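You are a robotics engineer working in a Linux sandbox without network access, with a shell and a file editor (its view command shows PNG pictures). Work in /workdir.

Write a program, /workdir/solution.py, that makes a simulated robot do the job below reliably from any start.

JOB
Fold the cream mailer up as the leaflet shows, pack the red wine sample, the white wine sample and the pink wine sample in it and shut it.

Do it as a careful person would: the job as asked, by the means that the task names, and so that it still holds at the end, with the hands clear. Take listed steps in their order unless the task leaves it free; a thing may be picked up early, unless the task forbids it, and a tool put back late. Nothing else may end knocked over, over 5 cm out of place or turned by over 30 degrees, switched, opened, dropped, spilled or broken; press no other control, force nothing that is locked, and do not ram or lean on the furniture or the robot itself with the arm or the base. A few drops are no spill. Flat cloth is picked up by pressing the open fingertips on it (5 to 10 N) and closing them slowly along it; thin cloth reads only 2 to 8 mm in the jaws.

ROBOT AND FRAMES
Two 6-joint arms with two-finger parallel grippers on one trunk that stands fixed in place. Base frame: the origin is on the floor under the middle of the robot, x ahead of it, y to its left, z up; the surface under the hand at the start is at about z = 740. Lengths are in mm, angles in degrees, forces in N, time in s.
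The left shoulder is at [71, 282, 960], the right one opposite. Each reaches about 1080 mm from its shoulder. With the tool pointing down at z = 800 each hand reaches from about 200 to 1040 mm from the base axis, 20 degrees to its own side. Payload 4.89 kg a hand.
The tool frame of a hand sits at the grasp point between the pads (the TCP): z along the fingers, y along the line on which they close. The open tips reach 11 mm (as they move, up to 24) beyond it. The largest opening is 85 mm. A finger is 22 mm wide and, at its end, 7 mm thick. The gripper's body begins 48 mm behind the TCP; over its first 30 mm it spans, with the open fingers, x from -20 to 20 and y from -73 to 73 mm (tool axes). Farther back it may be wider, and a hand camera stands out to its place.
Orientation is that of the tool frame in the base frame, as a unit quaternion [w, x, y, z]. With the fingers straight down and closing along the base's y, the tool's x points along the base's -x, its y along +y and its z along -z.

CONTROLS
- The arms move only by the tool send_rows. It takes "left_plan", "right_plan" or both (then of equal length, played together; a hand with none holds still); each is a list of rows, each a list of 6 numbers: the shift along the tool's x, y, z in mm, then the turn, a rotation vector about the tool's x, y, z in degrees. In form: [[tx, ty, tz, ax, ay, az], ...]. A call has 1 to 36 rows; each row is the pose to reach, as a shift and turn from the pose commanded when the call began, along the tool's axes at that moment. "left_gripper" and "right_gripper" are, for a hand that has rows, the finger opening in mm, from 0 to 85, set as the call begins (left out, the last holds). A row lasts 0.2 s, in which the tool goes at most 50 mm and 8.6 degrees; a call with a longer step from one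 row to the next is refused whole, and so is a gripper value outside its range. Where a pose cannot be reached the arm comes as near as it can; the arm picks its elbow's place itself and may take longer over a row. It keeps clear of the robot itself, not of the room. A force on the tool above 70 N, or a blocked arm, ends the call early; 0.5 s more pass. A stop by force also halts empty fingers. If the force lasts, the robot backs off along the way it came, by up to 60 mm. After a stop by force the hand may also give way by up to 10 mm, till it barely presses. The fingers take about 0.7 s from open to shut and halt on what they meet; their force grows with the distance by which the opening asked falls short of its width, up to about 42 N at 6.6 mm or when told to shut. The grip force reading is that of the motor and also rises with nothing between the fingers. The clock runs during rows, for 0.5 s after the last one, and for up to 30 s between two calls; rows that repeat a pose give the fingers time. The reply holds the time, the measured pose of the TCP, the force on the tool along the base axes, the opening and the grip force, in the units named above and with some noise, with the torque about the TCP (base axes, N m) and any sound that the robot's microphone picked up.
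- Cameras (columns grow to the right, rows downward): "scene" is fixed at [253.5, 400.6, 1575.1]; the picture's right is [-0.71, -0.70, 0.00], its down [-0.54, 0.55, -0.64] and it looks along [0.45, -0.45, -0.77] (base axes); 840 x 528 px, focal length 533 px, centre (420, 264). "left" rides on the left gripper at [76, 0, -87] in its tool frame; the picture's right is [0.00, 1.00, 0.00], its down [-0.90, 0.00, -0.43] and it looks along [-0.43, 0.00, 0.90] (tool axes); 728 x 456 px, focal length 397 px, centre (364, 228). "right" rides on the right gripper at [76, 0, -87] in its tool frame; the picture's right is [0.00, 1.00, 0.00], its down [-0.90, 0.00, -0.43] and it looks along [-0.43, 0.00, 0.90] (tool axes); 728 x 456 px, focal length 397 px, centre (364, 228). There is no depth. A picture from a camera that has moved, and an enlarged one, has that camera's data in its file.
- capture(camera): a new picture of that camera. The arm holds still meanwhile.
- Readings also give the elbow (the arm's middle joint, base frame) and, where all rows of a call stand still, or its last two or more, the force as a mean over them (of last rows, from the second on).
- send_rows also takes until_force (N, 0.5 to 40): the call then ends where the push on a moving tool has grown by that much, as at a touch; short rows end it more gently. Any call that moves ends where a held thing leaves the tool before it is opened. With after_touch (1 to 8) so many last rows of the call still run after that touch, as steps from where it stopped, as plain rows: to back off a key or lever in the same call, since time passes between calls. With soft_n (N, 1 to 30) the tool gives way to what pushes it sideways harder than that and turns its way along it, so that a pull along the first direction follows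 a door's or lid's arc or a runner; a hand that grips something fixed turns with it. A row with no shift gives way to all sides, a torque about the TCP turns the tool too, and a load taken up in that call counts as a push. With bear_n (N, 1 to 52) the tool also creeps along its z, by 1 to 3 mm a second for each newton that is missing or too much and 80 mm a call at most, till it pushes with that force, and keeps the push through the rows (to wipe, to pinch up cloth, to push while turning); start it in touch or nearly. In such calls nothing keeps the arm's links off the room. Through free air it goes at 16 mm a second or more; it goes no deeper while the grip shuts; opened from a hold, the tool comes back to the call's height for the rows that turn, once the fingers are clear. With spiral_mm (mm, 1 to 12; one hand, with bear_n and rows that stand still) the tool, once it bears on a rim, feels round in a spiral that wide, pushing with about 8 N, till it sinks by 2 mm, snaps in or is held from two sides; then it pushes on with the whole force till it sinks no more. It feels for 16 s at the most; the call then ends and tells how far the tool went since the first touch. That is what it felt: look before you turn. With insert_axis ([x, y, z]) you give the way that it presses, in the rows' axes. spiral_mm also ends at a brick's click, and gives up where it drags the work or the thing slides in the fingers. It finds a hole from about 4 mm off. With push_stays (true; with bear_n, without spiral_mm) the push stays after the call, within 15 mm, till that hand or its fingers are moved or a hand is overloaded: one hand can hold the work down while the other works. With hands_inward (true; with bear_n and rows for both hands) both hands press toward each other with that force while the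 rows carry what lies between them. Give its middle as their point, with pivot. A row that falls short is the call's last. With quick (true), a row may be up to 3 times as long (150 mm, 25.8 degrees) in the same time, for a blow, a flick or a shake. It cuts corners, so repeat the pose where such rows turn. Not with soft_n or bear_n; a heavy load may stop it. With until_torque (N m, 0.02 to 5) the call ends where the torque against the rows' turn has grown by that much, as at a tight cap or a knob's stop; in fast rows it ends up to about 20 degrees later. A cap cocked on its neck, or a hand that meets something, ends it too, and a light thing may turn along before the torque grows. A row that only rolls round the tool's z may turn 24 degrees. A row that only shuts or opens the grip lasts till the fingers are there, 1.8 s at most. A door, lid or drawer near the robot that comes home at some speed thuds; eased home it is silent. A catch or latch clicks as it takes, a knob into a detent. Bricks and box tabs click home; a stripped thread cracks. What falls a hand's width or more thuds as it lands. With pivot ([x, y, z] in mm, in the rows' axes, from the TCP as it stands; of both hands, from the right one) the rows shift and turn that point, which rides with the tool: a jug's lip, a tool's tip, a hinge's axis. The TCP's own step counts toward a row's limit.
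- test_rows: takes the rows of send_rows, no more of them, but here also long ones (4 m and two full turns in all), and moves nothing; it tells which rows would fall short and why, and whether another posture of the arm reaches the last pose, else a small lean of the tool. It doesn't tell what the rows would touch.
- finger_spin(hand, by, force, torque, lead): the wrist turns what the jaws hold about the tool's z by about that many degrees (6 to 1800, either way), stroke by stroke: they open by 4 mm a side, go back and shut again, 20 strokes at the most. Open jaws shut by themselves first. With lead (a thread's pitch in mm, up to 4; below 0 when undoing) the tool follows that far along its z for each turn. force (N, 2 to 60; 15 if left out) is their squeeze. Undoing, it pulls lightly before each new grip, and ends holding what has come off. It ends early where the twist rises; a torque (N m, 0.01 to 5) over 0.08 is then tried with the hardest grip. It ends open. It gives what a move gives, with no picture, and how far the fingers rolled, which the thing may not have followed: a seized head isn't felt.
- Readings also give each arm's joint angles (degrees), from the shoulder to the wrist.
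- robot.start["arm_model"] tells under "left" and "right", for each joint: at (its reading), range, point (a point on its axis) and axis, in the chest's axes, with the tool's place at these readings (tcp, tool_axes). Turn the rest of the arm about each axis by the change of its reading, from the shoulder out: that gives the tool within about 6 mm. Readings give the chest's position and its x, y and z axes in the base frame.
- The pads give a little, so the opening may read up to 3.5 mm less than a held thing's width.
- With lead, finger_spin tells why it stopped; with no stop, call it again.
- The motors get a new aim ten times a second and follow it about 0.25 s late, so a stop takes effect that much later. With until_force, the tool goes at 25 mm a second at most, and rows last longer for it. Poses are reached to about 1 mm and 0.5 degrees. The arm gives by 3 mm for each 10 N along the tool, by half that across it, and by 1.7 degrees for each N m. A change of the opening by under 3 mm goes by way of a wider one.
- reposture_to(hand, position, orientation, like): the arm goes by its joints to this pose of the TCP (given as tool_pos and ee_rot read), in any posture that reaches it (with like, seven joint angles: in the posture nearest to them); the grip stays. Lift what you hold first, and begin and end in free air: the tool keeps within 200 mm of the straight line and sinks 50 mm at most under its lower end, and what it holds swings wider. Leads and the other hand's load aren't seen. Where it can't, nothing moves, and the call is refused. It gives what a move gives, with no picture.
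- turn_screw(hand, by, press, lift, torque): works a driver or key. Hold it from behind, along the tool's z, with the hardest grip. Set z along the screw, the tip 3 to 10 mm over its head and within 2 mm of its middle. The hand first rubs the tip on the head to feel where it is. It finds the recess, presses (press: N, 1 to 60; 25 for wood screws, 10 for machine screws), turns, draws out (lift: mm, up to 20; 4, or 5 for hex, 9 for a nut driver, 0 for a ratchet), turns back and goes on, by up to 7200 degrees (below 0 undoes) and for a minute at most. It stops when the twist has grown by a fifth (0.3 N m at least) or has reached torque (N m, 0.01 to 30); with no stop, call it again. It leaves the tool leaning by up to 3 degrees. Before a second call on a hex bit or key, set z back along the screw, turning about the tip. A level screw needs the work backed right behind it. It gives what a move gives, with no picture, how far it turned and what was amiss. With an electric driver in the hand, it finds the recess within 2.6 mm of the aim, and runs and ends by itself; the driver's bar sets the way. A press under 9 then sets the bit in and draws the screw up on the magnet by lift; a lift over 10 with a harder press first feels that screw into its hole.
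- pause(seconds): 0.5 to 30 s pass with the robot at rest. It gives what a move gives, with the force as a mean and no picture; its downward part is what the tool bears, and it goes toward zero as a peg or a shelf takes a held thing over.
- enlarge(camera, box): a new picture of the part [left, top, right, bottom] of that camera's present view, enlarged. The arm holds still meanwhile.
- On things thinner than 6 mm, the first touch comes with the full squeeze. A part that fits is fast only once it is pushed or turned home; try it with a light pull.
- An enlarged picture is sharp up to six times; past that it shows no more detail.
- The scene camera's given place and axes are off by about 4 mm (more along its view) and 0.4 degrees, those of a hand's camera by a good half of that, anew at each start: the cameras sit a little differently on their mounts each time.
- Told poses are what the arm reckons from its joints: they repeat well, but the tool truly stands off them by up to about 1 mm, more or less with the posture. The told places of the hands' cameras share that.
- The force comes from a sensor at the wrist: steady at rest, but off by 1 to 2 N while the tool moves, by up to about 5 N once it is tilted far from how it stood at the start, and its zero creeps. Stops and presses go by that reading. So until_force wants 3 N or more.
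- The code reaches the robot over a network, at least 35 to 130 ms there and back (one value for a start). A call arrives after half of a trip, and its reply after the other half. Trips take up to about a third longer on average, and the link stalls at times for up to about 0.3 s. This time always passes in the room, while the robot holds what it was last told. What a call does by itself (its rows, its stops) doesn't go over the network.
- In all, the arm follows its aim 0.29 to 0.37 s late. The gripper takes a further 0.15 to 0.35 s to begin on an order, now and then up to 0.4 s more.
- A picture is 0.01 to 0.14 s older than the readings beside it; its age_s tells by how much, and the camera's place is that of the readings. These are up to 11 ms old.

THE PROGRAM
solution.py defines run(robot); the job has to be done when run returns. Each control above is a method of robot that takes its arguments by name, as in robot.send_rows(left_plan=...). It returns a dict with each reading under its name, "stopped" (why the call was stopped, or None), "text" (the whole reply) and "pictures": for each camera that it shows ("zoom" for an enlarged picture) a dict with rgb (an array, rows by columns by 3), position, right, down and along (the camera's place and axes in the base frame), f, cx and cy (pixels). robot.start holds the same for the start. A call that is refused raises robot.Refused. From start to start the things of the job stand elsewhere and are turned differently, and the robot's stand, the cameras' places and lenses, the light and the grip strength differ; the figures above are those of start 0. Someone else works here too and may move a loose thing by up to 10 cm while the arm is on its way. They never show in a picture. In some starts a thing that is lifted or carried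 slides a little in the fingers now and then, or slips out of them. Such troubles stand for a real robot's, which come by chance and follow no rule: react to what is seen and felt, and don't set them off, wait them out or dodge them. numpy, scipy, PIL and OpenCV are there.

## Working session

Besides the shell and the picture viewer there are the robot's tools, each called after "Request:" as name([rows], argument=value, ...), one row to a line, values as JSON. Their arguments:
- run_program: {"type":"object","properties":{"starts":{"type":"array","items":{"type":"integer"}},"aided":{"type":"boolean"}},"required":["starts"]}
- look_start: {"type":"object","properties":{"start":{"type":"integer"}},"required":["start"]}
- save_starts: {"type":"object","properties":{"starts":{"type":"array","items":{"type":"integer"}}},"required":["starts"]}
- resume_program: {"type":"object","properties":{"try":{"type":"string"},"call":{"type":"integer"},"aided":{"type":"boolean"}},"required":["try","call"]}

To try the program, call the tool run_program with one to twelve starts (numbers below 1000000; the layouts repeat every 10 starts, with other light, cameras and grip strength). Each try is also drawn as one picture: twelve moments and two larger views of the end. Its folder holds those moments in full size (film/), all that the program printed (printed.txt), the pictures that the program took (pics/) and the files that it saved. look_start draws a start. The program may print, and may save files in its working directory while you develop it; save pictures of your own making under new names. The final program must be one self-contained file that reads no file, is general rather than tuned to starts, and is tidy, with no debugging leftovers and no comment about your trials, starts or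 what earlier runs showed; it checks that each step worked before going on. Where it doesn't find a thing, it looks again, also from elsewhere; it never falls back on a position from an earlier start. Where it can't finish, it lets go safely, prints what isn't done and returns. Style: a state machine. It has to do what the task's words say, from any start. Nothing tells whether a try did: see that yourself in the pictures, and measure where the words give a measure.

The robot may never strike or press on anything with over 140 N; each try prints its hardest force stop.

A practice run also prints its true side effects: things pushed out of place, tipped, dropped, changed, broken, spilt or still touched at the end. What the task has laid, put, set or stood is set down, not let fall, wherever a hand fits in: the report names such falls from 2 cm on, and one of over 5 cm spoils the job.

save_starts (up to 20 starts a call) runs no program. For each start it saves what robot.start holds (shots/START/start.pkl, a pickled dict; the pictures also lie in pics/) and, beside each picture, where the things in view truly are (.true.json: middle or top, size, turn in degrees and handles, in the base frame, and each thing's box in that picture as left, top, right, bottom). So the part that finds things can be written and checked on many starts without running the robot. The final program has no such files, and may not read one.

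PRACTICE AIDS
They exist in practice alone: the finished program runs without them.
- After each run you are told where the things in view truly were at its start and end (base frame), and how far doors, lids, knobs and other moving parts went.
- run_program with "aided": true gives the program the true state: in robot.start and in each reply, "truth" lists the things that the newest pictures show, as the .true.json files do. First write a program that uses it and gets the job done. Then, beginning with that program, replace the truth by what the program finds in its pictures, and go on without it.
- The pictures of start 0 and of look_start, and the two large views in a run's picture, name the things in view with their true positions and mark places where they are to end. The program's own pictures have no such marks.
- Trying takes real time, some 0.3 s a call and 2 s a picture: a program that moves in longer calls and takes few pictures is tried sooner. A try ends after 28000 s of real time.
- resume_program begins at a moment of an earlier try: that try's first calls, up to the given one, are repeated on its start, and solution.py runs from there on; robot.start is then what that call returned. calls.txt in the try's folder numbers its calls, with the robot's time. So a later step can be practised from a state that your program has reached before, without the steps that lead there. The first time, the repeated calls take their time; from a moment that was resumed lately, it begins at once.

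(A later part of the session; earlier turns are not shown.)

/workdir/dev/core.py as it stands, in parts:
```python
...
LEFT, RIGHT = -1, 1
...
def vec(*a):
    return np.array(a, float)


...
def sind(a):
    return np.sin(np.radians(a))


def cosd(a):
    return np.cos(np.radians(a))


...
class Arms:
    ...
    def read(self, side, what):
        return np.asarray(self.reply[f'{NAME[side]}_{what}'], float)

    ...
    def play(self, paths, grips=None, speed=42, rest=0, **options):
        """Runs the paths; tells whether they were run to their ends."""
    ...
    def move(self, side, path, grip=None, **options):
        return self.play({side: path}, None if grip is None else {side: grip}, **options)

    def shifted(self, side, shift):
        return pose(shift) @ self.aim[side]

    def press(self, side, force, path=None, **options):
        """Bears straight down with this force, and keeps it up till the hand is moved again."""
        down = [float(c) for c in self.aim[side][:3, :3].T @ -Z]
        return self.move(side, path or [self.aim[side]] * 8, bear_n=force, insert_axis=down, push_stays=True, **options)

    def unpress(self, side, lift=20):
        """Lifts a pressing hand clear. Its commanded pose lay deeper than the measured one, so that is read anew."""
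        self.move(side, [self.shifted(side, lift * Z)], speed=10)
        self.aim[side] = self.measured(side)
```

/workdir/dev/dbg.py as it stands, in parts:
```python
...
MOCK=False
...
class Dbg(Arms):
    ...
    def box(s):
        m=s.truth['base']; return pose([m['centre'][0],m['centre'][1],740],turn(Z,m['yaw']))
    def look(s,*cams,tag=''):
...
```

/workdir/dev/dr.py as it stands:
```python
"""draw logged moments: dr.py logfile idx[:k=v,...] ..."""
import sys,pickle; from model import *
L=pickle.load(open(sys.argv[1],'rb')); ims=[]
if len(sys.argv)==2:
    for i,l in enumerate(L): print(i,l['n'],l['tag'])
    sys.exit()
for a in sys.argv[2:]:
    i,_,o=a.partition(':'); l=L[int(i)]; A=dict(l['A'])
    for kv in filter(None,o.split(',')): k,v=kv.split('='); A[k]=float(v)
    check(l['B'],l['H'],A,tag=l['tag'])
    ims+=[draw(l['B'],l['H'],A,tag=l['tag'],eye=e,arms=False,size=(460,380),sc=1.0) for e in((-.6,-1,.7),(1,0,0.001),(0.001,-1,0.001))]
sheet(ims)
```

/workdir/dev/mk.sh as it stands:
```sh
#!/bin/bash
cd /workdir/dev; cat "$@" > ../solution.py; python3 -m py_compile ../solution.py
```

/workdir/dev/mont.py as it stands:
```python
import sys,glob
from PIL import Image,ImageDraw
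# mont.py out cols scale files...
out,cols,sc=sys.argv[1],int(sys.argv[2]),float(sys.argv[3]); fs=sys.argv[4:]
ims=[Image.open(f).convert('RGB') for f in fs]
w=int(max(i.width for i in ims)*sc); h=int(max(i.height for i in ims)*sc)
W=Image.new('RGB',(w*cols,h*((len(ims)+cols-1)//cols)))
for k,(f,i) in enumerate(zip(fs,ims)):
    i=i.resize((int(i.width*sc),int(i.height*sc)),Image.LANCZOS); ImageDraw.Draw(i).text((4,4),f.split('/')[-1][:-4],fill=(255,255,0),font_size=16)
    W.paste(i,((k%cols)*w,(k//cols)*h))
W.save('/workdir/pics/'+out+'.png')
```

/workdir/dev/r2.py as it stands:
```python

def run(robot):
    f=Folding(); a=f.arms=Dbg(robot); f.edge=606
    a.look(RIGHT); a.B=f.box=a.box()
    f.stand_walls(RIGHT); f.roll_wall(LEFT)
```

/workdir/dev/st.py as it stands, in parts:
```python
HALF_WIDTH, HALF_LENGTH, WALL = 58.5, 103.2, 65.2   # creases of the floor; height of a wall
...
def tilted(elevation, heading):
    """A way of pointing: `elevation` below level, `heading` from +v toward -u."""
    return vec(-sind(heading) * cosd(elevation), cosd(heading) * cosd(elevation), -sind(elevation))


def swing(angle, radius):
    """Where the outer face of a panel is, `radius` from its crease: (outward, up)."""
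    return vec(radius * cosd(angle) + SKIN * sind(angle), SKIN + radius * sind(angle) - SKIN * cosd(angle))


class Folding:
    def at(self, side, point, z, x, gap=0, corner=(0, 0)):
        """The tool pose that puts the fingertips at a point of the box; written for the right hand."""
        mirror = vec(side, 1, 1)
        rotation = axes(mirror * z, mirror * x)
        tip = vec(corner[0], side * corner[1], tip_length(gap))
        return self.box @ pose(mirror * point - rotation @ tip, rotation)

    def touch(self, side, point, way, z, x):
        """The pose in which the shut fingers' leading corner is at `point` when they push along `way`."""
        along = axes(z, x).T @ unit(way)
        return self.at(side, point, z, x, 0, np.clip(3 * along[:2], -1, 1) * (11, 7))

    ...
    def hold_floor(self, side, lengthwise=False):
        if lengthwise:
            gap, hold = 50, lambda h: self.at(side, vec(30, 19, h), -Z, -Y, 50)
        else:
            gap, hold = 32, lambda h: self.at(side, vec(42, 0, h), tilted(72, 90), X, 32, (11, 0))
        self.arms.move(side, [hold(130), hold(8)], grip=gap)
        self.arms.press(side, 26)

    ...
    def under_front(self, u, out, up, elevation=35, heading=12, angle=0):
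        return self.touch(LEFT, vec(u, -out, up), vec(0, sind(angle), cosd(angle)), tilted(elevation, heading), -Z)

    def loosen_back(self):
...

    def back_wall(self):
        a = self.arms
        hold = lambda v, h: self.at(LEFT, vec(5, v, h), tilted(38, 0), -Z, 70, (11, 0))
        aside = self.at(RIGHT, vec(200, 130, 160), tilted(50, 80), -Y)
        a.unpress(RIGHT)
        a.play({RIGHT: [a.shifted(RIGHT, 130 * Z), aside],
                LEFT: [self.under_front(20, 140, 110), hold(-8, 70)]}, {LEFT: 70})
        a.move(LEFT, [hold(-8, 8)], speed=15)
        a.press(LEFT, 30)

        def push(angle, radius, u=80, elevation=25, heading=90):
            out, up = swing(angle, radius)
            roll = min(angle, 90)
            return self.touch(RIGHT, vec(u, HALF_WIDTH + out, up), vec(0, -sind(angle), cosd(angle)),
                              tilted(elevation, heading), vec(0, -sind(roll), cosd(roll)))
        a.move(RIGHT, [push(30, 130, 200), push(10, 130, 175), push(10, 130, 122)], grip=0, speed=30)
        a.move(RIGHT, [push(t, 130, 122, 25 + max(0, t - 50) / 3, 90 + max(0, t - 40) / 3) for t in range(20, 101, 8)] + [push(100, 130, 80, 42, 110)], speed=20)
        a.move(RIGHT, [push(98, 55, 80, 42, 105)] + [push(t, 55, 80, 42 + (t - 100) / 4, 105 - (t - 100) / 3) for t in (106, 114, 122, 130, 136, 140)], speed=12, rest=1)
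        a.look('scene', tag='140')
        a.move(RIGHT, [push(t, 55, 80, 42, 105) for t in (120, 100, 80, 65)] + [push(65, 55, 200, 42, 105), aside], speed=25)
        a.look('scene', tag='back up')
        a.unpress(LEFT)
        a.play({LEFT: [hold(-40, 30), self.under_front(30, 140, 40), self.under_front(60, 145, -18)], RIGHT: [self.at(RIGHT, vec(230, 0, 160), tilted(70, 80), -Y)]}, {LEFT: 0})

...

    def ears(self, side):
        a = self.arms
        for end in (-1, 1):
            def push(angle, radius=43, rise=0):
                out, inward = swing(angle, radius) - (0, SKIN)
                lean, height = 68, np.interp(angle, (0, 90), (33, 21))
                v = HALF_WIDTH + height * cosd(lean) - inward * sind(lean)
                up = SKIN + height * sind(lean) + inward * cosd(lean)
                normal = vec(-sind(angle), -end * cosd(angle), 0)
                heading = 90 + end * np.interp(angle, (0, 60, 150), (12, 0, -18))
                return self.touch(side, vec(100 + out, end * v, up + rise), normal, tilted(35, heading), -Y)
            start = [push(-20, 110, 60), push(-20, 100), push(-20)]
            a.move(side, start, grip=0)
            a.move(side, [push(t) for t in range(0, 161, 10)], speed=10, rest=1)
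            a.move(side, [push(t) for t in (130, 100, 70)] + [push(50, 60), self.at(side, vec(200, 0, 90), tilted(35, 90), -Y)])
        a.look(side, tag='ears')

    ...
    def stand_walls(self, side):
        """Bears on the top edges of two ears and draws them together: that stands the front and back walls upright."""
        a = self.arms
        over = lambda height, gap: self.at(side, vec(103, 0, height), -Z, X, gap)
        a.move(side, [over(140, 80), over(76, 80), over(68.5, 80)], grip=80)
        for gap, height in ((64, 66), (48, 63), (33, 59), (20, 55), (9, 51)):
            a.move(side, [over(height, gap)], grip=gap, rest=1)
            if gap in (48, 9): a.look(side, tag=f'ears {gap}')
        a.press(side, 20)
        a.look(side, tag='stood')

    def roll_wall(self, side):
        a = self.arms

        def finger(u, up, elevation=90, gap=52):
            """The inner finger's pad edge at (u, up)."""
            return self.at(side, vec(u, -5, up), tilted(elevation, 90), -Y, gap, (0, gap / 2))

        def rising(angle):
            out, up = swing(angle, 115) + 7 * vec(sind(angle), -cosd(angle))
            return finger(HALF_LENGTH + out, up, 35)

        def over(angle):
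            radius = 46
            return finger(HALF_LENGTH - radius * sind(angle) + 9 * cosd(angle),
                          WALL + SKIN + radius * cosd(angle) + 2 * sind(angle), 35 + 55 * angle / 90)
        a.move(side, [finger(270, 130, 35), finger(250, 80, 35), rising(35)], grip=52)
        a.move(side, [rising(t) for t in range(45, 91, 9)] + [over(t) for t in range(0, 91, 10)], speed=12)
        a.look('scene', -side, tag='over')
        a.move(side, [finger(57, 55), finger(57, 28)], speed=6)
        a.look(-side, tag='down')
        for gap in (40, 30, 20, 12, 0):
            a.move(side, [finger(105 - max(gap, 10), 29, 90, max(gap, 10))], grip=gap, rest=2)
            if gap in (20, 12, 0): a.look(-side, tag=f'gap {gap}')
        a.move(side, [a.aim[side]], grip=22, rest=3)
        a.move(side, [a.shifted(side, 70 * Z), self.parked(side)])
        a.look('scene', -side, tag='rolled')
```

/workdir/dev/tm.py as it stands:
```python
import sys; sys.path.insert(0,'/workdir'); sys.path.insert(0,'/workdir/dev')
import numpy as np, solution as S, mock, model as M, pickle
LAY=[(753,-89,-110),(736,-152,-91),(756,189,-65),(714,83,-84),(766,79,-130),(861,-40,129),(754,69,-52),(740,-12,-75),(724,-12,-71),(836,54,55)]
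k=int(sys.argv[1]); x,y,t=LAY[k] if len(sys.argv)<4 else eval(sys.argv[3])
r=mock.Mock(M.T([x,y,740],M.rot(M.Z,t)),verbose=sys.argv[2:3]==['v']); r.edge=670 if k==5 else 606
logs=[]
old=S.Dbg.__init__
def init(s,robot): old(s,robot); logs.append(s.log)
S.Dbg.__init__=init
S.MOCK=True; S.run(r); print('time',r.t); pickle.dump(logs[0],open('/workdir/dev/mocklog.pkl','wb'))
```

```bash
cd /workdir; cut -c1-215 runs/019_start3/printed.txt | head -12; grep "^#27" runs/019_start3/printed.txt; python3 dev/mont.py m 3 0.8 $(ls runs/019_start3/pics/*.png | grep -v 000_ | tail -13 | head -9)
```

```text
#1 LOOK  bw=59 fw=64 lbe=82 lid=-0 rbe=81 rfe=83 riw=1 rlw=1 row=45 rwt=1 tf=-0 ([640.0, 63.0, 741.0], -90.0, 0)
#2 t=171.2 (3) | l[-270.8  -59.9  209.7] F[-0.8  0.3  0.4] g0.0 | r[102.1   0.1  69.3] F[-0.4  0.1  1.2] g80.3 
#3 t=172.3 (5) | l[-270.7  -59.9  209.7] F[-0.9  0.4  0.3] g0.0 | r[102.3   0.1  66.8] F[ 0.1 -0.1  1.1] g64.5 
#4 t=178.3 (13) | l[-270.7  -59.9  209.8] F[-0.9  0.3  0.1] g0.0 | r[102.3   0.1  63.8] F[0.1 0.1 1.7] g48.4 
#5 LOOK ears 48 bw=73 fw=73 lid=-0 liw=1 rbe=80 rfe=83 riw=1 rlw=1 row=45 rwt=1 tf=-0 ([640.0, 63.0, 741.0], -90.0, 0)
#6 t=180.4 (17) | l[-270.7  -59.9  209.8] F[-0.7  0.1  0.2] g0.0 | r[102.2   0.   60.3] F[0.3 0.1 3. ] g33.2 
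#7 t=182.2 (20) | l[-270.7  -59.9  209.8] F[-0.6  0.1  0.2] g0.0 | r[102.2   0.2  56.3] F[-0.4 -0.2  2.3] g18.3 
#8 t=183.4 (22) | l[-270.7  -60.   209.8] F[-0.5  0.3  0.1] g0.0 | r[102.1  -0.1  52.4] F[ 0.1 -1.   3.6] g8.7 
#9 LOOK ears 9 bw=85 fw=70 lid=-0 liw=1 rbe=80 rfe=83 riw=1 rlw=1 row=40 rwt=1 tf=-0 ([641.0, 62.0, 741.0], -90.0, 0)
#10 t=185.9 (27) | l[-270.7  -60.2  209.9] F[-0.8  0.1  0.3] g0.0 | r[101.6   1.3  41.8] F[ 0.8 -2.  14.3] g11.2 
#11 LOOK stood bw=92 fw=70 lid=-9 liw=1 rbe=80 rfe=83 riw=1 rlw=-1 row=0 rwt=1 tf=-0 ([641.0, 63.0, 741.0], -90.0, 0)
#12 t=189.1 (34) | l[-217.4   -5.3   39.7] F[-1.6 -0.6  0.9] g52.4 | r[101.6   1.5  41.3] F[ 0.1 -2.8 18.9] g12.1 
#27 t=208.6 (81) | l[-88.9  -3.5  44.8] F[-2.   0.5  2.9] g32.5 | r[101.5   1.3  41. ] F[ 1.  -4.4 19.8] g12.4 ["left hand out of reach, approached as far as the arm can: row 1 (row 1: the arm can't take that pose from this posture; short by 0.0 mm and 3.0 degree"]
```

View /workdir/pics/m.png

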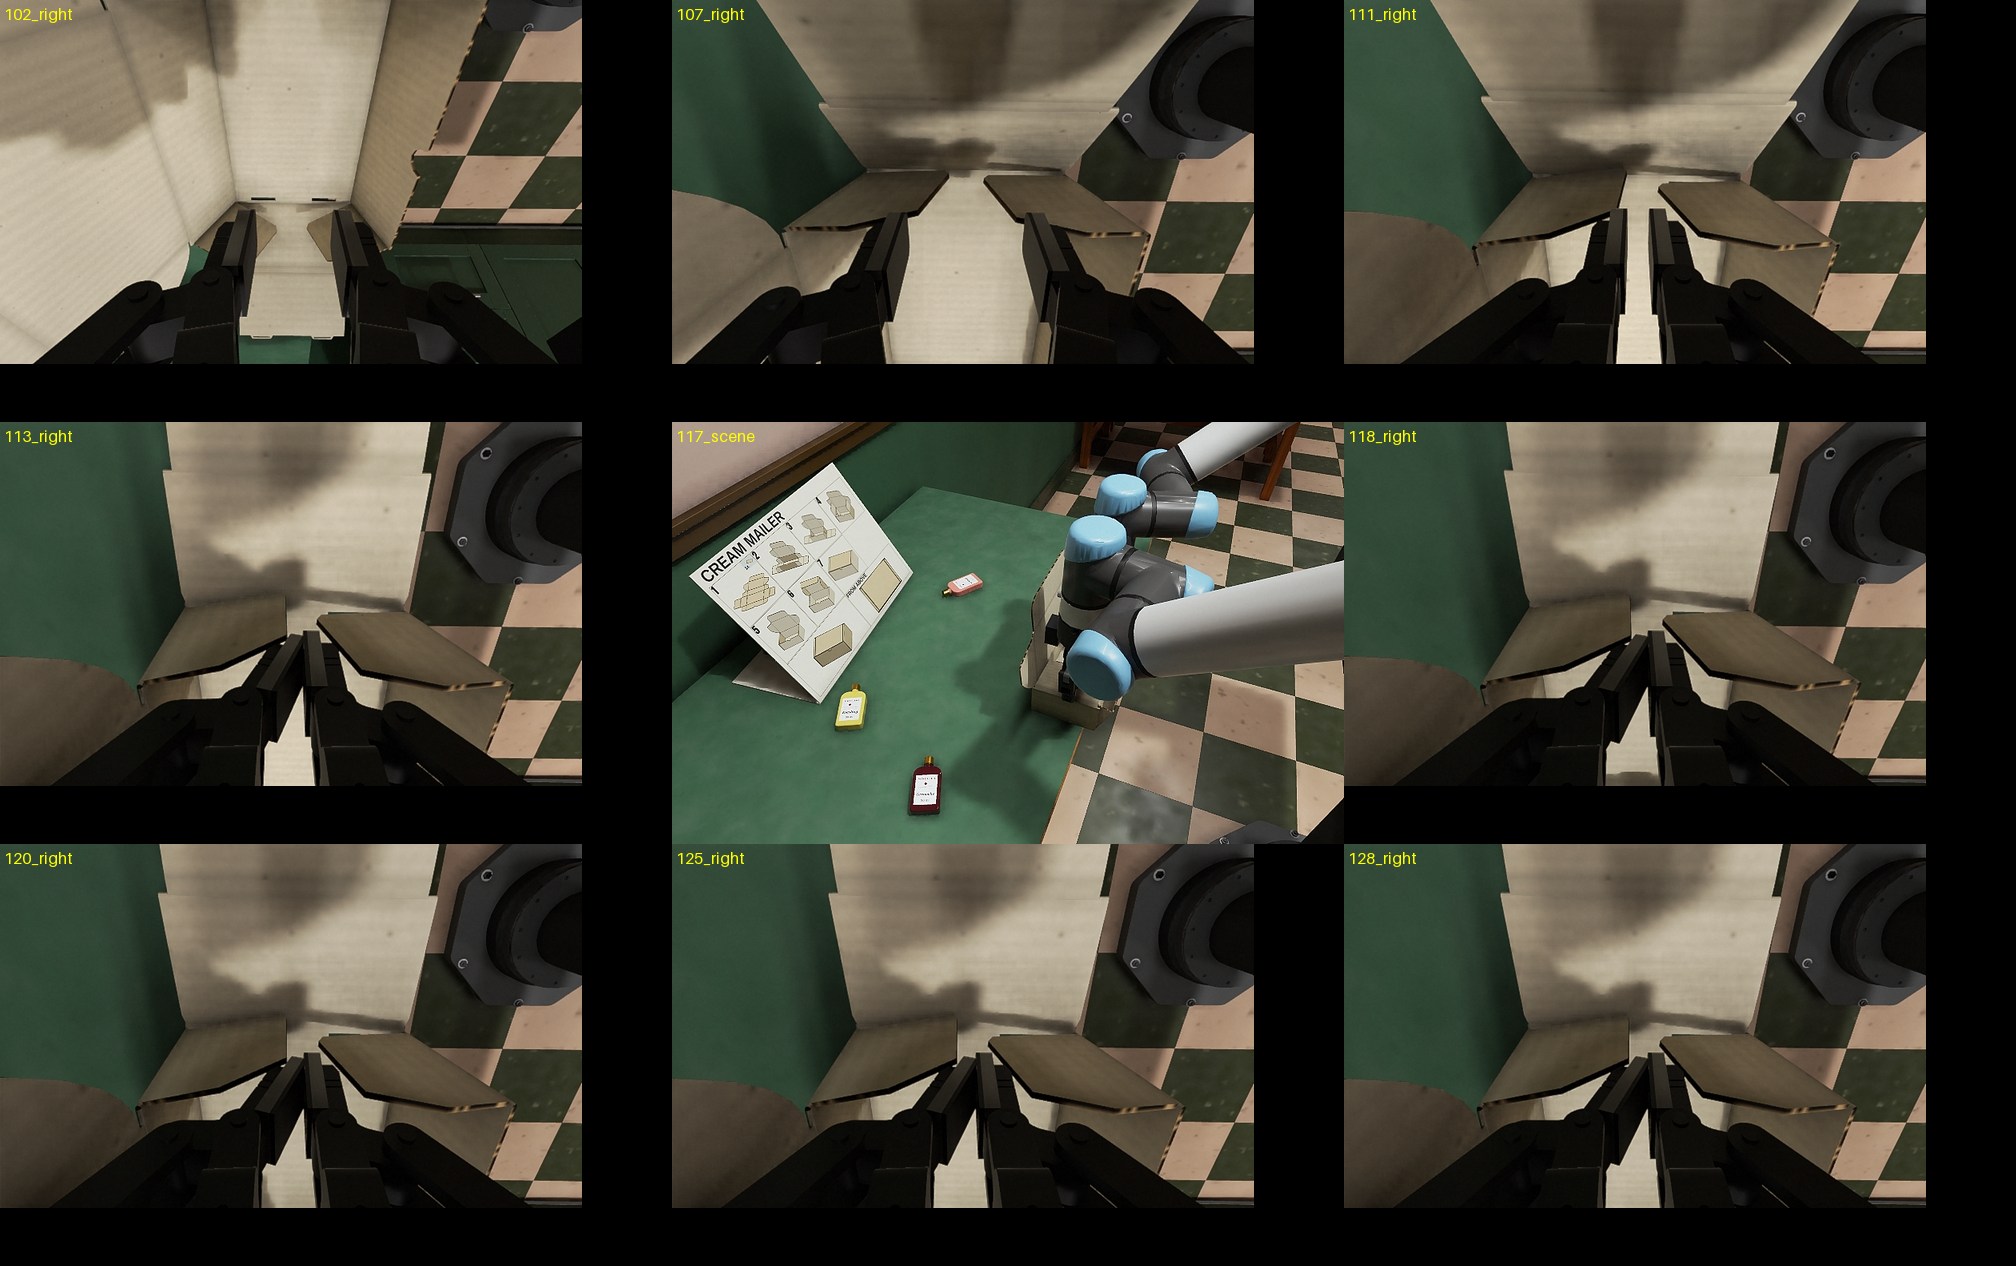

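```bash
cd /workdir/dev; python3 - <<'E'
s=open('st.py').read()
a=s.index('    def back_wall(self):'); b=s.index('    def ears(')
s=s[:a]+'''    def behind_lid(self, angle, radius=130, u=122):
        """The right fingertip on the outside of the back wall or lid, when these stand at this angle."""
        out, up = swing(angle, radius)
        roll = min(angle, 90)
        way = tilted(np.interp(angle, (50, 100, 170), (25, 42, 62)), np.interp(angle, (40, 100, 170), (90, 110, 85)))
        return self.touch(RIGHT, vec(u, HALF_WIDTH + out, up), vec(0, -sind(angle), cosd(angle)), way,
                          vec(0, -sind(roll), cosd(roll)))

    def back_wall(self):
        a, push = self.arms, self.behind_lid
        hold = lambda v, h: self.at(LEFT, vec(5, v, h), tilted(38, 0), -Z, 70, (11, 0))
        aside = self.at(RIGHT, vec(200, 130, 160), tilted(50, 80), -Y)
        a.unpress(RIGHT)
        a.play({RIGHT: [a.shifted(RIGHT, 130 * Z), aside],
                LEFT: [self.under_front(20, 140, 110), hold(-8, 70)]}, {LEFT: 70})
        a.move(LEFT, [hold(-8, 8)], speed=15)
        a.press(LEFT, 30)
        a.move(RIGHT, [push(30, u=200), push(10, u=175), push(10)], grip=0, speed=30)
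        a.move(RIGHT, [push(t) for t in range(20, 125, 8)], speed=20, rest=1)
        a.move(RIGHT, [push(t) for t in (105, 85, 65, 45)], speed=35)

    def flatten_back(self):
        a, push = self.arms, self.behind_lid
        hold = lambda h: self.at(LEFT, vec(205, 15, h), tilted(72, 90), X, 60, (11, 0))
        a.unpress(LEFT)
        a.move(LEFT, [a.shifted(LEFT, 60 * Z), hold(70), hold(8)], grip=60)
        a.press(LEFT, 42)
        a.move(RIGHT, [push(t) for t in range(55, 106, 10)]
               + [push(t, np.interp(t, (130, 165), (115, 57)), 80) for t in (112, 120, 128, 136, 144, 152, 160, 166, 171, 175)], speed=16, rest=1)
        a.look('scene', LEFT, tag='back flat')
        a.move(RIGHT, [push(t, 57, 80) for t in (150, 125, 100, 80, 70)] + [push(70, 57, 200)], speed=25)
        a.look('scene', LEFT, tag='back up')
        a.unpress(LEFT)
        a.play({LEFT: [a.shifted(LEFT, 60 * Z), self.under_front(120, 160, 70, 55, 20), self.under_front(60, 145, -18)],
                RIGHT: [self.at(RIGHT, vec(230, 100, 160), tilted(60, 80), -Y), self.at(RIGHT, vec(230, 0, 160), tilted(70, 80), -Y)]}, {LEFT: 0})

    def before_front(self, angle):
        out, up = swing(angle, 51)
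        share = np.clip((angle - 40) / 130, 0, 1)
        return self.under_front(65, HALF_WIDTH + out, up, 35 + 22 * share, 12 + 24 * share, angle)

    def front_wall(self):
        a, push = self.arms, self.before_front
        self.hold_floor(RIGHT, lengthwise=True)
        a.move(LEFT, [push(t) for t in [-18, *range(0, 171, 10), 175]], speed=15, rest=1)
        a.look('scene', RIGHT, tag='front flat')
        a.move(LEFT, [push(t) for t in (150, 125, 100, 80, 65)] + [self.under_front(140, 100, 110, 55, 50)])
        a.look('scene', tag='front up')

'''+s[b:]
s=s.replace("gap, hold = 50, lambda h: self.at(side, vec(30, 19, h), -Z, -Y, 50)","gap, hold = 50, lambda h: self.at(side, vec(36, 26, h), tilted(84, 0), -Y, 50)")
s=s.replace("lean, height = 68, np.interp(angle, (0, 90), (33, 21))","lean, height = 83, np.interp(angle, (0, 90), (28, 17))")
open('st.py','w').write(s)
open('r2.py','w').write('''
def run(robot):
    f=Folding(); a=f.arms=Dbg(robot); f.edge=606
    a.look('scene'); a.B=f.box=a.box()
    if MOCK: f.loosen_back(); f.back_wall()
    else: a.move(RIGHT,[f.behind_lid(45,u=200),f.behind_lid(45)])
    f.flatten_back(); a.B=f.box=a.box(); f.front_wall(); a.B=f.box=a.box(); f.ears(LEFT)
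    a.move(LEFT,[f.under_front(140, 100, 90, 55, 50),f.before_front(60),f.before_front(75)]); a.move(LEFT,[f.before_front(93)],speed=8,rest=1); a.look(RIGHT,tag='poke')
    a.move(LEFT,[f.before_front(60)]); a.look(RIGHT,'scene',tag='poked')
''')
E
./mk.sh core.py dbg.py st.py r2.py; python3 tm.py 3 q "(640,63,-90)" | cut -c1-150; python3 dr.py mocklog.pkl 1:bw=172 2:bw=86 3:bw=86,fw=172
```

```text
#1 LOOK   ([np.float64(640.0), np.float64(63.0), np.float64(740.0)], np.float64(-89.99999999999999), 0)
#18 LOOK back flat  ([np.float64(640.0), np.float64(63.0), np.float64(740.0)], np.float64(-89.99999999999999), 0)
#21 LOOK back up  ([np.float64(640.0), np.float64(63.0), np.float64(740.0)], np.float64(-89.99999999999999), 0)
#23 t=52 left+right 17rows D=598 q5=40 q6=95 dq=21 gg=347 aa=301 tab=36 arm=132 q3=150 <<<<
#28 LOOK front flat  ([np.float64(640.0), np.float64(63.0), np.float64(740.0)], np.float64(-89.99999999999999), 0)
#30 LOOK front up  ([np.float64(640.0), np.float64(63.0), np.float64(740.0)], np.float64(-89.99999999999999), 0)
#37 LOOK ears  ([np.float64(640.0), np.float64(63.0), np.float64(740.0)], np.float64(-89.99999999999999), 0)
#40 LOOK poke  ([np.float64(640.0), np.float64(63.0), np.float64(740.0)], np.float64(-89.99999999999999), 0)
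#43 LOOK poked  ([np.float64(640.0), np.float64(63.0), np.float64(740.0)], np.float64(-89.99999999999999), 0)
time 88.4
back flat | l D487 q[ -5  35 107 141  72  95] table:pad3.0 liw:pad0.1 | r D529 q[ 14  42  99 151  64 -17] base:pad4.9 bw:pad-1.4 lid:pad0.7 rlw:back5.2 | grips 228 arms 264
back up | l D487 q[ -5  35 107 141  72  95] table:pad3.0 liw:pad0.1 | r D608 q[ -6  49  84 109  35   6] | grips 375 arms 414
front flat | l D405 q[  9  38 121 189  76  23] base:pad4.5 fw:pad-1.4 | r D620 q[ 27  48  81 135  93 -27] table:pad3.0 base:pad0.1 lid:plug-1.4 | grips 36 arms 55
```

View /workdir/pics/v.png

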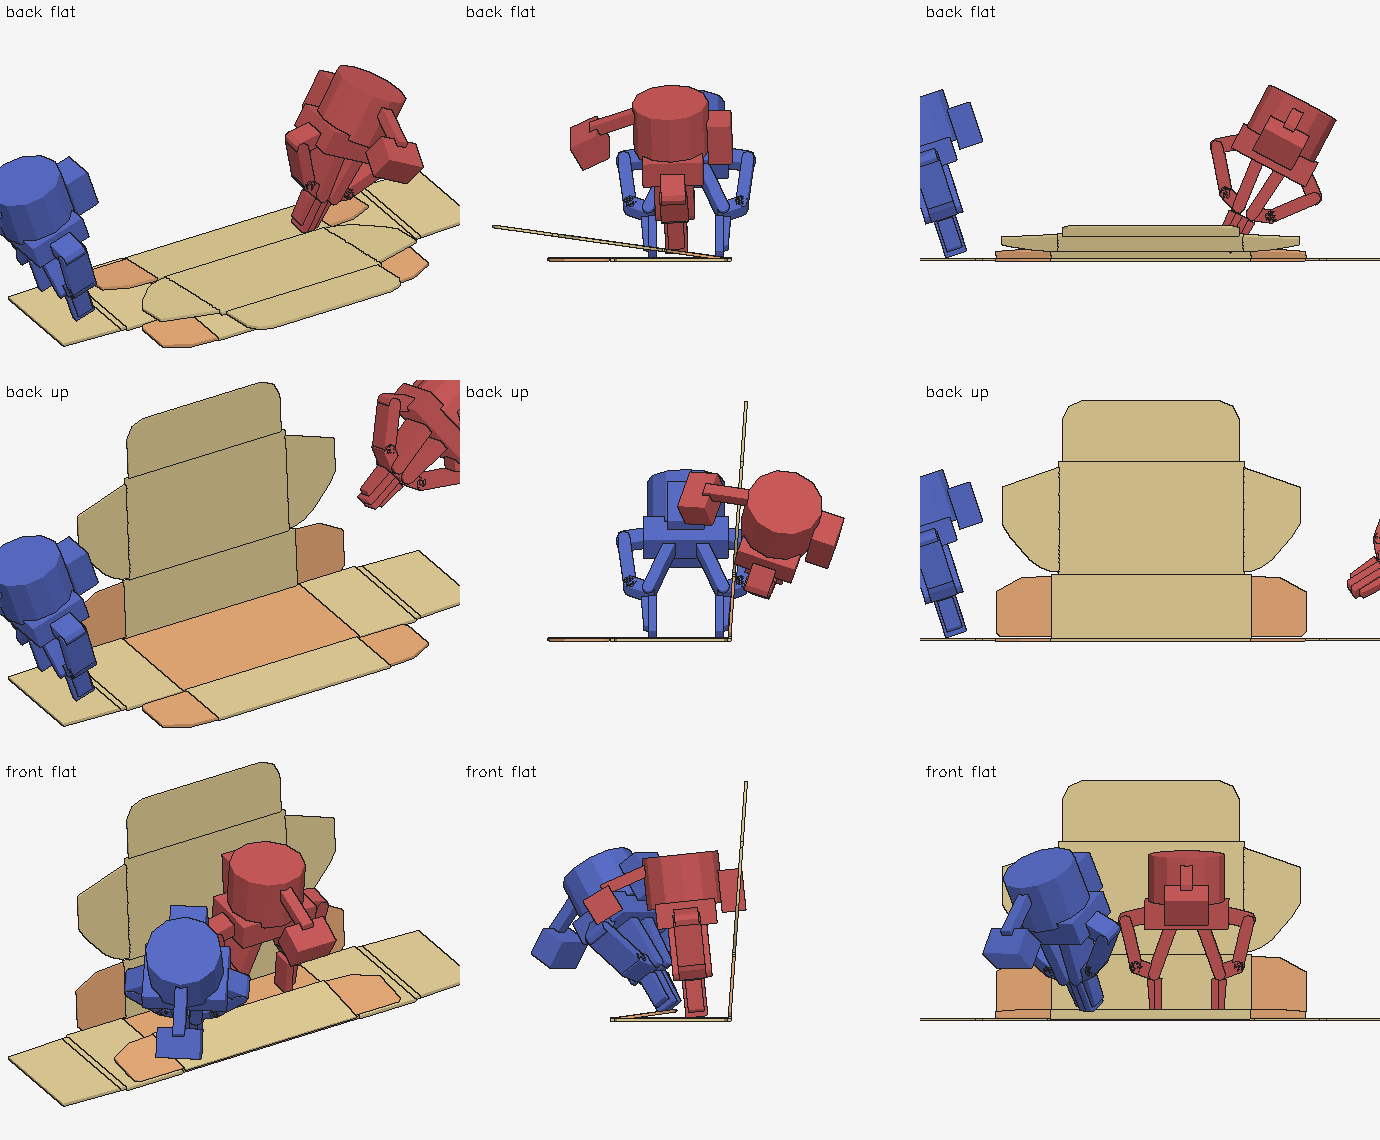

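```bash
cd /workdir/dev; python3 - <<'E'
s=open('st.py').read()
s=s.replace("vec(36, 26, h), tilted(84, 0), -Y, 50)","vec(36, 22 - h / 6, h + 2), tilted(78, 0), -Y, 50)")
open('st.py','w').write(s)
E
./mk.sh core.py dbg.py st.py r2.py; python3 tm.py 3 q "(640,63,-90)" | grep -v LOOK| cut -c1-150; python3 dr.py mocklog.pkl 3:bw=86,fw=172
```

```text
#23 t=52 left+right 17rows D=598 q5=40 q6=95 dq=21 gg=347 aa=301 tab=36 arm=132 q3=150 <<<<
time 88.4
front flat | l D405 q[  9  38 121 189  76  23] base:pad4.5 fw:pad-1.4 | r D595 q[ 28  47  87 144  96 -28] table:pad3.0 base:pad0.1 fw:pad2.1 | grips 30 arms 50
```

Request:
resume_program(try="018_start3", call=22, aided=true)

```text
start 3: the program ran to its end; ended at 126 s after 35 calls; force stops 0; side effects: club box is still touched; picture: runs/020_start3/film.png
truly, at the start (base frame, mm): cream mailer middle [714.0, 83.0, 741.0], turned -84.0 degrees; red wine sample middle [801.0, 374.0, 748.0], turned -155.0 degrees; cream mailer inside top [718.0, 84.0, 743.0], turned -84.0 degrees; white wine sample middle [1004.0, 289.0, 748.0], turned -152.0 degrees; pink wine sample middle [980.0, -104.0, 748.0], turned -32.0 degrees; cream mailer left front ear middle [611.0, 198.0, 741.0], turned to -0.0 degrees (shut 90.0, open 0.0); cream mailer left inner wall middle [691.0, 289.0, 741.0], turned to 0.0 degrees (shut 90.0, open 0.0); cream mailer left wall top middle [695.0, 254.0, 741.0], turned to 0.0 degrees (shut 90.0, open 0.0); cream mailer left outer wall middle [699.0, 218.0, 741.0], turned to -0.0 degrees (shut 90.0, open 0.0); cream mailer right front ear middle [639.0, -52.0, 741.0], turned to -0.0 degrees (shut 90.0, open 0.0); cream mailer right inner wall middle [737.0, -123.0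, 741.0], turned to 0.0 degrees (shut 90.0, open 0.0); cream mailer right wall top middle [734.0, -88.0, 741.0], turned to 0.0 degrees (shut 90.0, open 0.0); cream mailer front wall middle [624.0, 73.0, 741.0], turned to 0.0 degrees (shut 90.0, open 0.0); cream mailer left back ear middle [789.0, 218.0, 741.0], turned to 0.0 degrees (shut 90.0, open 0.0); cream mailer right outer wall middle [730.0, -52.0, 741.0], turned to -0.0 degrees (shut 90.0, open 0.0); cream mailer right back ear middle [818.0, -32.0, 741.0], turned to 0.0 degrees (shut 90.0, open 0.0)
truly, at the end (base frame, mm): cream mailer middle [661.0, 66.0, 741.0], turned -91.0 degrees; red wine sample middle [801.0, 374.0, 748.0], turned -155.0 degrees; cream mailer inside top [665.0, 65.0, 743.0], turned -91.0 degrees; white wine sample middle [1004.0, 289.0, 748.0], turned -152.0 degrees; pink wine sample middle [980.0, -104.0, 748.0], turned -32.0 degrees; cream mailer back wall middle [726.0, 64.0, 773.0], turned to 77.5 degrees (shut 90.0, open 0.0); cream mailer left front ear middle [623.0, 170.0, 777.0], turned to 80.3 degrees (shut 90.0, open 0.0); cream mailer front wall middle [596.0, 67.0, 773.0], turned to 78.3 degrees (shut 90.0, open 0.0); cream mailer right outer wall middle [658.0, -70.0, 742.0], turned to 0.8 degrees (shut 90.0, open 0.0); cream mailer right back ear middle [728.0, -61.0, 771.0], turned to -8.8 degrees (shut 90.0, open 0.0); cream mailer lid middle [730.0, 64.0, 862.0], turned to 16.1 degrees (shut 90.0, open 0.0); cream mailer right front ear middle [589.0, -59.0, 771.0], turned to -11.4 degrees (shut 90.0, open 0.0); cream mailer right wall top middle [658.0, -106.0, 742.0], turned to -0.1 degrees (shut 90.0, open 0.0); cream mailer right lid wing middle [727.0,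 -52.0, 862.0], turned to 1.4 degrees (shut 90.0, open 0.0); cream mailer left outer wall middle [663.0, 201.0, 742.0], turned to 0.7 degrees (shut 90.0, open 0.0); cream mailer left back ear middle [703.0, 169.0, 778.0], turned to 81.3 degrees (shut 90.0, open 0.0)
truly, parts that move: cream mailer left front ear turns from 90 (shut) to 0 (open) degrees: -0 at the start, -31.2 to 156.1 on the way, 80.3 at the end; cream mailer left inner wall turns from 90 (shut) to 0 (open) degrees: 0 at the start, 0 to 1.1 on the way, 0.2 at the end; cream mailer left wall top turns from 90 (shut) to 0 (open) degrees: 0 at the start, -0.9 to 0.1 on the way, -0.6 at the end; cream mailer left outer wall turns from 90 (shut) to 0 (open) degrees: -0 at the start, -0.1 to 2.6 on the way, 0.7 at the end; cream mailer right front ear turns from 90 (shut) to 0 (open) degrees: -0 at the start, -31.2 to -0 on the way, -11.4 at the end; cream mailer right inner wall turns from 90 (shut) to 0 (open) degrees: 0 at the start, -0.1 to 0 on the way, -0.1 at the end; cream mailer right wall top turns from 90 (shut) to 0 (open) degrees: 0 at the start, -0.1 to 0 on the way, -0.1 at the end; cream mailer front wall turns from 90 (shut) to 0 (open) degrees: 0 at the start, 0 to 148.1 on the way, 78.3 at the end
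 -87.0, 0)
#13 t=77.8 (53) | l[-195.7   13.9    6.2] F[-0.8  0.4  1.1] g58.9 | r[200.1  91.1  51.1] F[-1.3  0.1  1.3] g0.0 ['stopped in row 2 (left hand): the held thing left the tool; the commanded pose is now the measured one']
#14 t=79.0 (54) | l[-194.6   16.2   24. ] F[-1.1 -0.4  0.6] g60.1 | r[200.1  91.1  51.1] F[-1.   0.6  1.5] g0.0 
#15 t=84.0 (59) | l[ -62.2 -152.6  -26.2] F[-0.9 -1.2 -0.8] g0.0 | r[228.8  -0.2 160.8] F[-0.9  0.5  0.1] g0.0 
#16 t=86.5 (63) | l[ -69.7 -162.8  -26.5] F[-0.9 -0.9 -0.8] g0.0 | r[35.5 21.9  9.8] F[0.1 0.3 0. ] g50.5 
#17 t=89.5 (67) | l[ -69.7 -163.3  -26.2] F[-0.7 -1.3 -0.9] g0.0 | r[35.1 22.   4.6] F[ 0.  -3.4 25.3] g52.1 
#18 t=95.3 (80) | l[-57.1  -4.9  28.4] F[  1.6 -16.   31.5] g0.0 | r[36.5 24.2  3.6] F[ 3.1  3.5 26.1] g53.3 
#20 LOOK front flat bw=80 fw=148 lbe=-12 lfe=-31 lid=16 llw=0 low=1 lwt=-1 rbe=-9 rfe=-31 row=1 ([661.0, 65.0, 741.0], -91.0, 0)
#21 t=99.4 (90) | l[-146.4 -105.6  104.2] F[-1.  -0.3  0.1] g0.0 | r[36.5 24.2  3.8] F[ 2.9  0.3 26.6] g53.6 
#22 LOOK front up bw=80 fw=78 lbe=-12 lfe=-12 lid=16 rbe=-9 rfe=-12 riw=-0 rlw=1 row=1 rwt=-0 ([661.0, 65.0, 741.0], -91.0, 0)
#23 t=102.9 (98) | l[-135.4  -89.5   30. ] F[-1.8 -0.8  1.2] g0.0 | r[36.9 16.7  3.8] F[ 2.5 -0.1 26.1] g53.6 
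#24 t=107.6 (107) | l[-60.7 -34.3  15.5] F[-1.5  0.7  1.1] g0.0 | r[36.8 16.7  3.7] F[ 2.8  0.6 26.5] g53.6 
#25 t=109.8 (112) | l[-199.7    0.    90.6] F[-1.1 -0.5  1.1] g0.0 | r[36.8 16.7  3.7] F[ 3.3  0.5 27.3] g53.6 
#26 t=112.1 (115) | l[-135.6   89.    29.6] F[-1.1 -0.4  1.2] g0.0 | r[36.8 16.7  3.7] F[ 2.8  0.2 26.6] g53.6 
#27 t=116.9 (125) | l[-60.3  33.6  14.8] F[-1.5 -1.5  1.2] g0.0 | r[36.7 16.7  3.7] F[ 3.1  0.7 26.6] g53.6 
#28 t=119.1 (130) | l[-199.7   -0.1   90.4] F[-1.2 -0.4  1.2] g0.0 | r[36.7 16.7  3.7] F[ 3.2  1.1 26.5] g53.6 
#29 LOOK ears bw=78 fw=72 lid=16 liw=0 llw=0 low=1 lwt=-1 rbe=-9 rfe=-11 row=1 rwt=-0 ([661.0, 65.0, 741.0], -91.0, 0)
#30 t=123.0 (138) | l[-61.1 -82.2  41.7] F[-1.2 -1.7 -0.7] g0.0 | r[36.8 16.7  3.7] F[ 3.  -0.4 26.7] g53.6 
#31 t=124.6 (141) | l[-60.9 -67.6  44.7] F[-1.3 -1.9 -0.4] g0.0 | r[36.6 16.7  3.7] F[ 2.8 -0.2 26.7] g53.6 
#32 LOOK poke bw=78 fw=91 lbe=81 lfe=80 lid=16 low=1 rbe=-9 rfe=-11 rlw=1 row=1 rwt=-0 ([661.0, 65.0, 741.0], -91.0, 0)
#33 t=125.9 (145) | l[-62.  -93.5  36.8] F[-0.9 -0.8 -0.2] g0.0 | r[36.6 16.7  3.7] F[ 2.6  0.1 26.8] g53.6 
#35 LOOK poked bw=78 fw=78 lbe=81 lfe=80 lid=16 low=1 rbe=-9 rfe=-11 rlw=1 row=1 rwt=-0 ([661.0, 66.0, 741.0], -91.0, 0)
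```

```bash
cd /workdir; cut -c1-215 runs/020_start3/printed.txt | head -12; python3 dev/mont.py m 3 0.7 $(ls runs/020_start3/pics/*.png | grep -v 000_ | head -9)
```

```text
#1 LOOK  bw=65 fw=1 lbe=-1 lfe=0 lid=-0 low=0 lwt=0 rbe=-1 rfe=0 rlw=1 row=0 ([637.0, 62.0, 741.0], -90.0, 0)
#2 t=55.4 (7) | l[-4.8 -2.1 11. ] F[-0.8 -0.9 29.4] g72.5 | r[126.3 160.5  86.3] F[-1.3  0.8  0.9] g0.0 
#3 t=56.8 (9) | l[-5.1 -2.3 15.6] F[-0.8 -0.6 -1.5] g69.8 | r[126.1 161.   85.8] F[-1.2  1.2  1.2] g0.0 ['stopped in row 2 (left hand): the held thing left the tool; the commanded pose is now the measured one']
#4 t=58.0 (10) | l[-4.5 -1.1 30.3] F[-0.7 -1.5 -1.2] g69.8 | r[126.1 161.   85.9] F[-1.3  1.1  1.1] g0.0 
#5 t=62.0 (15) | l[-195.1   14.2   11.8] F[-1.1 -0.3  0.5] g60.8 | r[126.2 161.   85.9] F[-1.4  0.6  1.2] g0.0 
#6 t=64.3 (18) | l[-195.    15.8    5.1] F[ 3.8 -6.6 43.2] g64.5 | r[126.5 160.3  86.6] F[-1.4  0.7  1. ] g0.0 
#7 t=71.1 (34) | l[-195.6   15.9    4.9] F[ 2.2 -3.  40.6] g63.9 | r[74.8  6.  36.5] F[  2.4 -17.6  57.3] g0.0 
#9 LOOK back flat bw=149 lbe=-26 lid=36 liw=1 llw=0 low=-0 lwt=-1 rbe=-26 rfe=0 rlw=2 row=0 rwt=0 ([643.0, 63.0, 741.0], -89.0, 0)
#10 t=76.1 (48) | l[-195.6   16.9    5.1] F[ 3.  -4.2 41.1] g64.5 | r[200.   90.4  51.8] F[-1.1  0.7  1.4] g0.0 
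#12 LOOK back up lbe=-13 lfe=0 liw=1 llw=0 low=-0 lwt=-1 rbe=-9 riw=0 rlw=1 row=0 rwt=0 ([651.0, 63.0, 742.0], -87.0, 0)
#13 t=77.8 (53) | l[-195.7   13.9    6.2] F[-0.8  0.4  1.1] g58.9 | r[200.1  91.1  51.1] F[-1.3  0.1  1.3] g0.0 ['stopped in row 2 (left hand): the held thing left the tool; the commanded pose is now the measured on
#14 t=79.0 (54) | l[-194.6   16.2   24. ] F[-1.1 -0.4  0.6] g60.1 | r[200.1  91.1  51.1] F[-1.   0.6  1.5] g0.0 
```

View /workdir/pics/m.png

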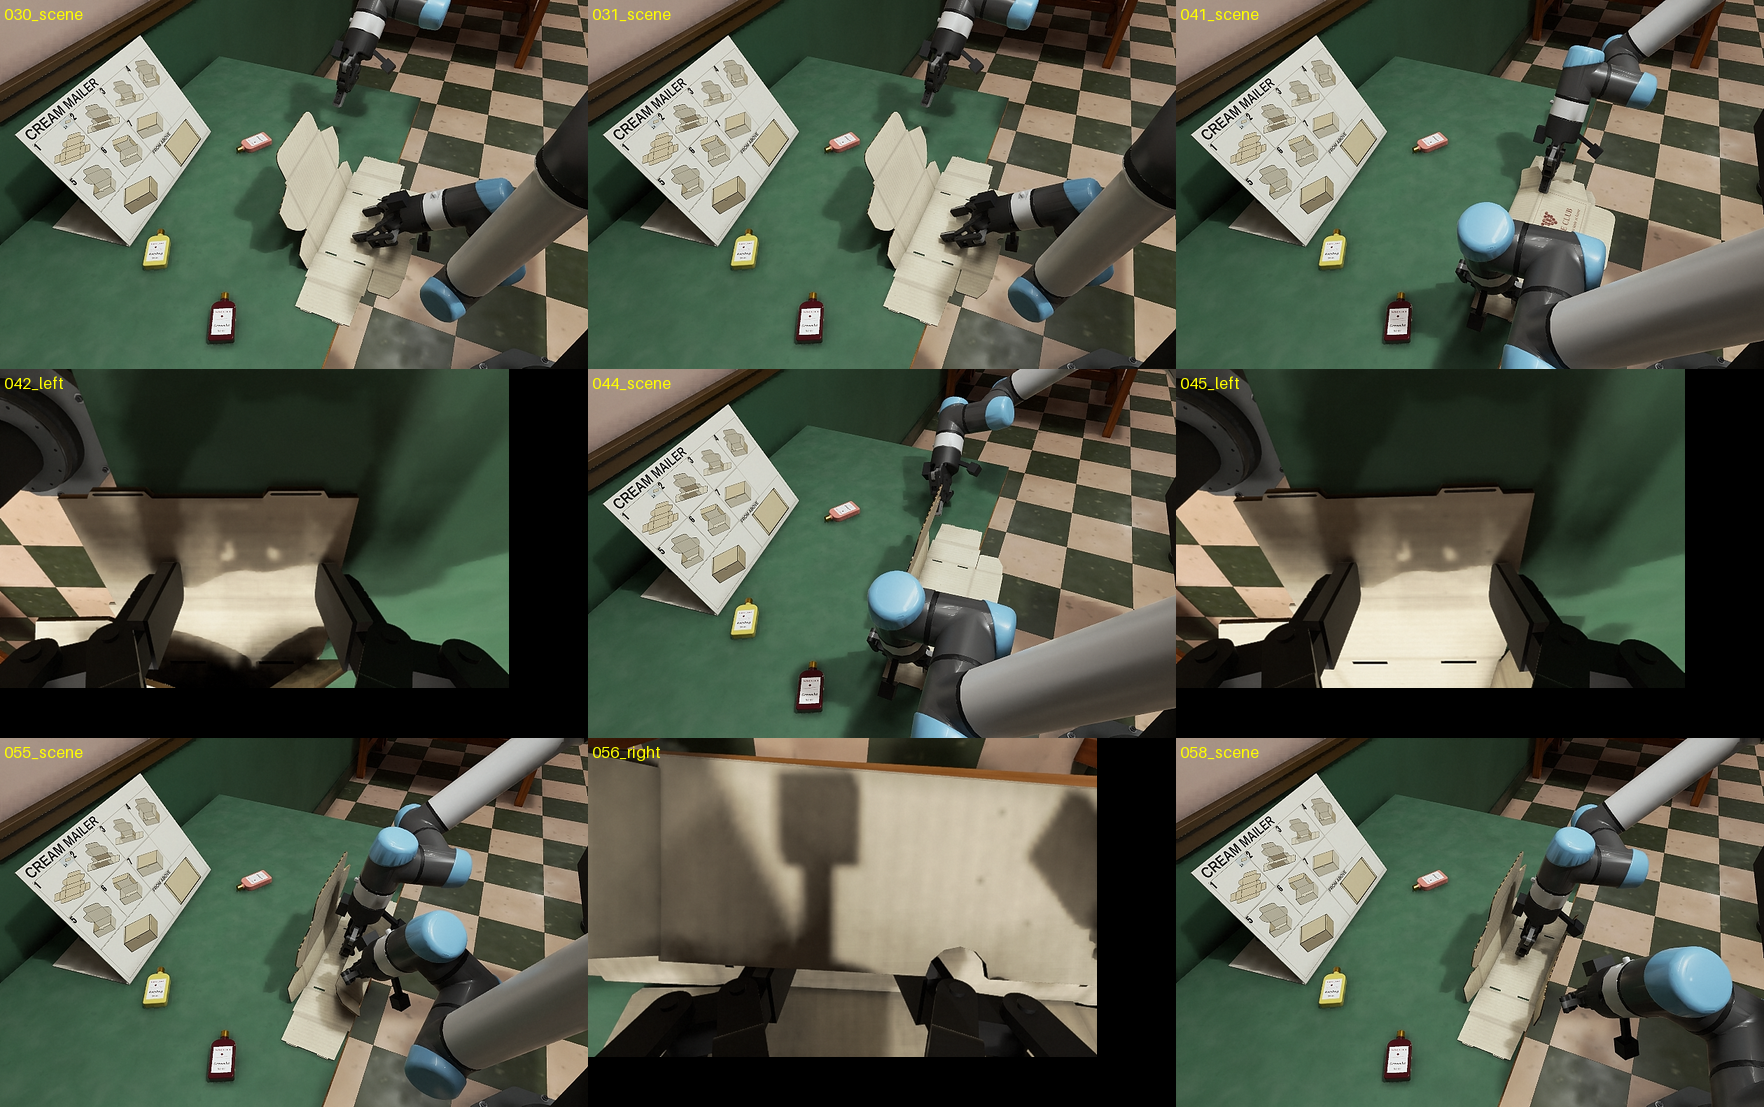

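```bash
cd /workdir/dev; python3 - <<'E'
s=open('st.py').read()
a=s.index('        over = lambda height, gap'); b=s.index('    def roll_wall(')
s=s[:a]+'''        over = lambda height, gap: self.at(side, vec(np.interp(gap, (18, 78), (98, 105)), 0, height), -Z, X, gap)
        a.move(side, [over(140, 78), over(76, 78)], grip=78)
        a.move(side, [over(66, 78)], speed=4)
        for gap, height in ((66, 63), (54, 60), (42, 57), (30, 53), (18, 49.5)):
            a.move(side, [over(height, gap)], grip=gap, rest=1)
            if gap in (54, 30, 18): a.look(side, tag=f'ears {gap}')

'''+s[b:]
open('st.py','w').write(s)
open('r2.py','w').write('''
def run(robot):
    f=Folding(); a=f.arms=Dbg(robot); f.edge=606
    a.look(RIGHT); a.B=f.box=a.box()
    f.stand_walls(RIGHT)
    if min(a.truth['fw']['now'],a.truth['bw']['now'])>82: f.roll_wall(LEFT)
''')
E
./mk.sh core.py dbg.py st.py r2.py
```

```text
(no output)
```

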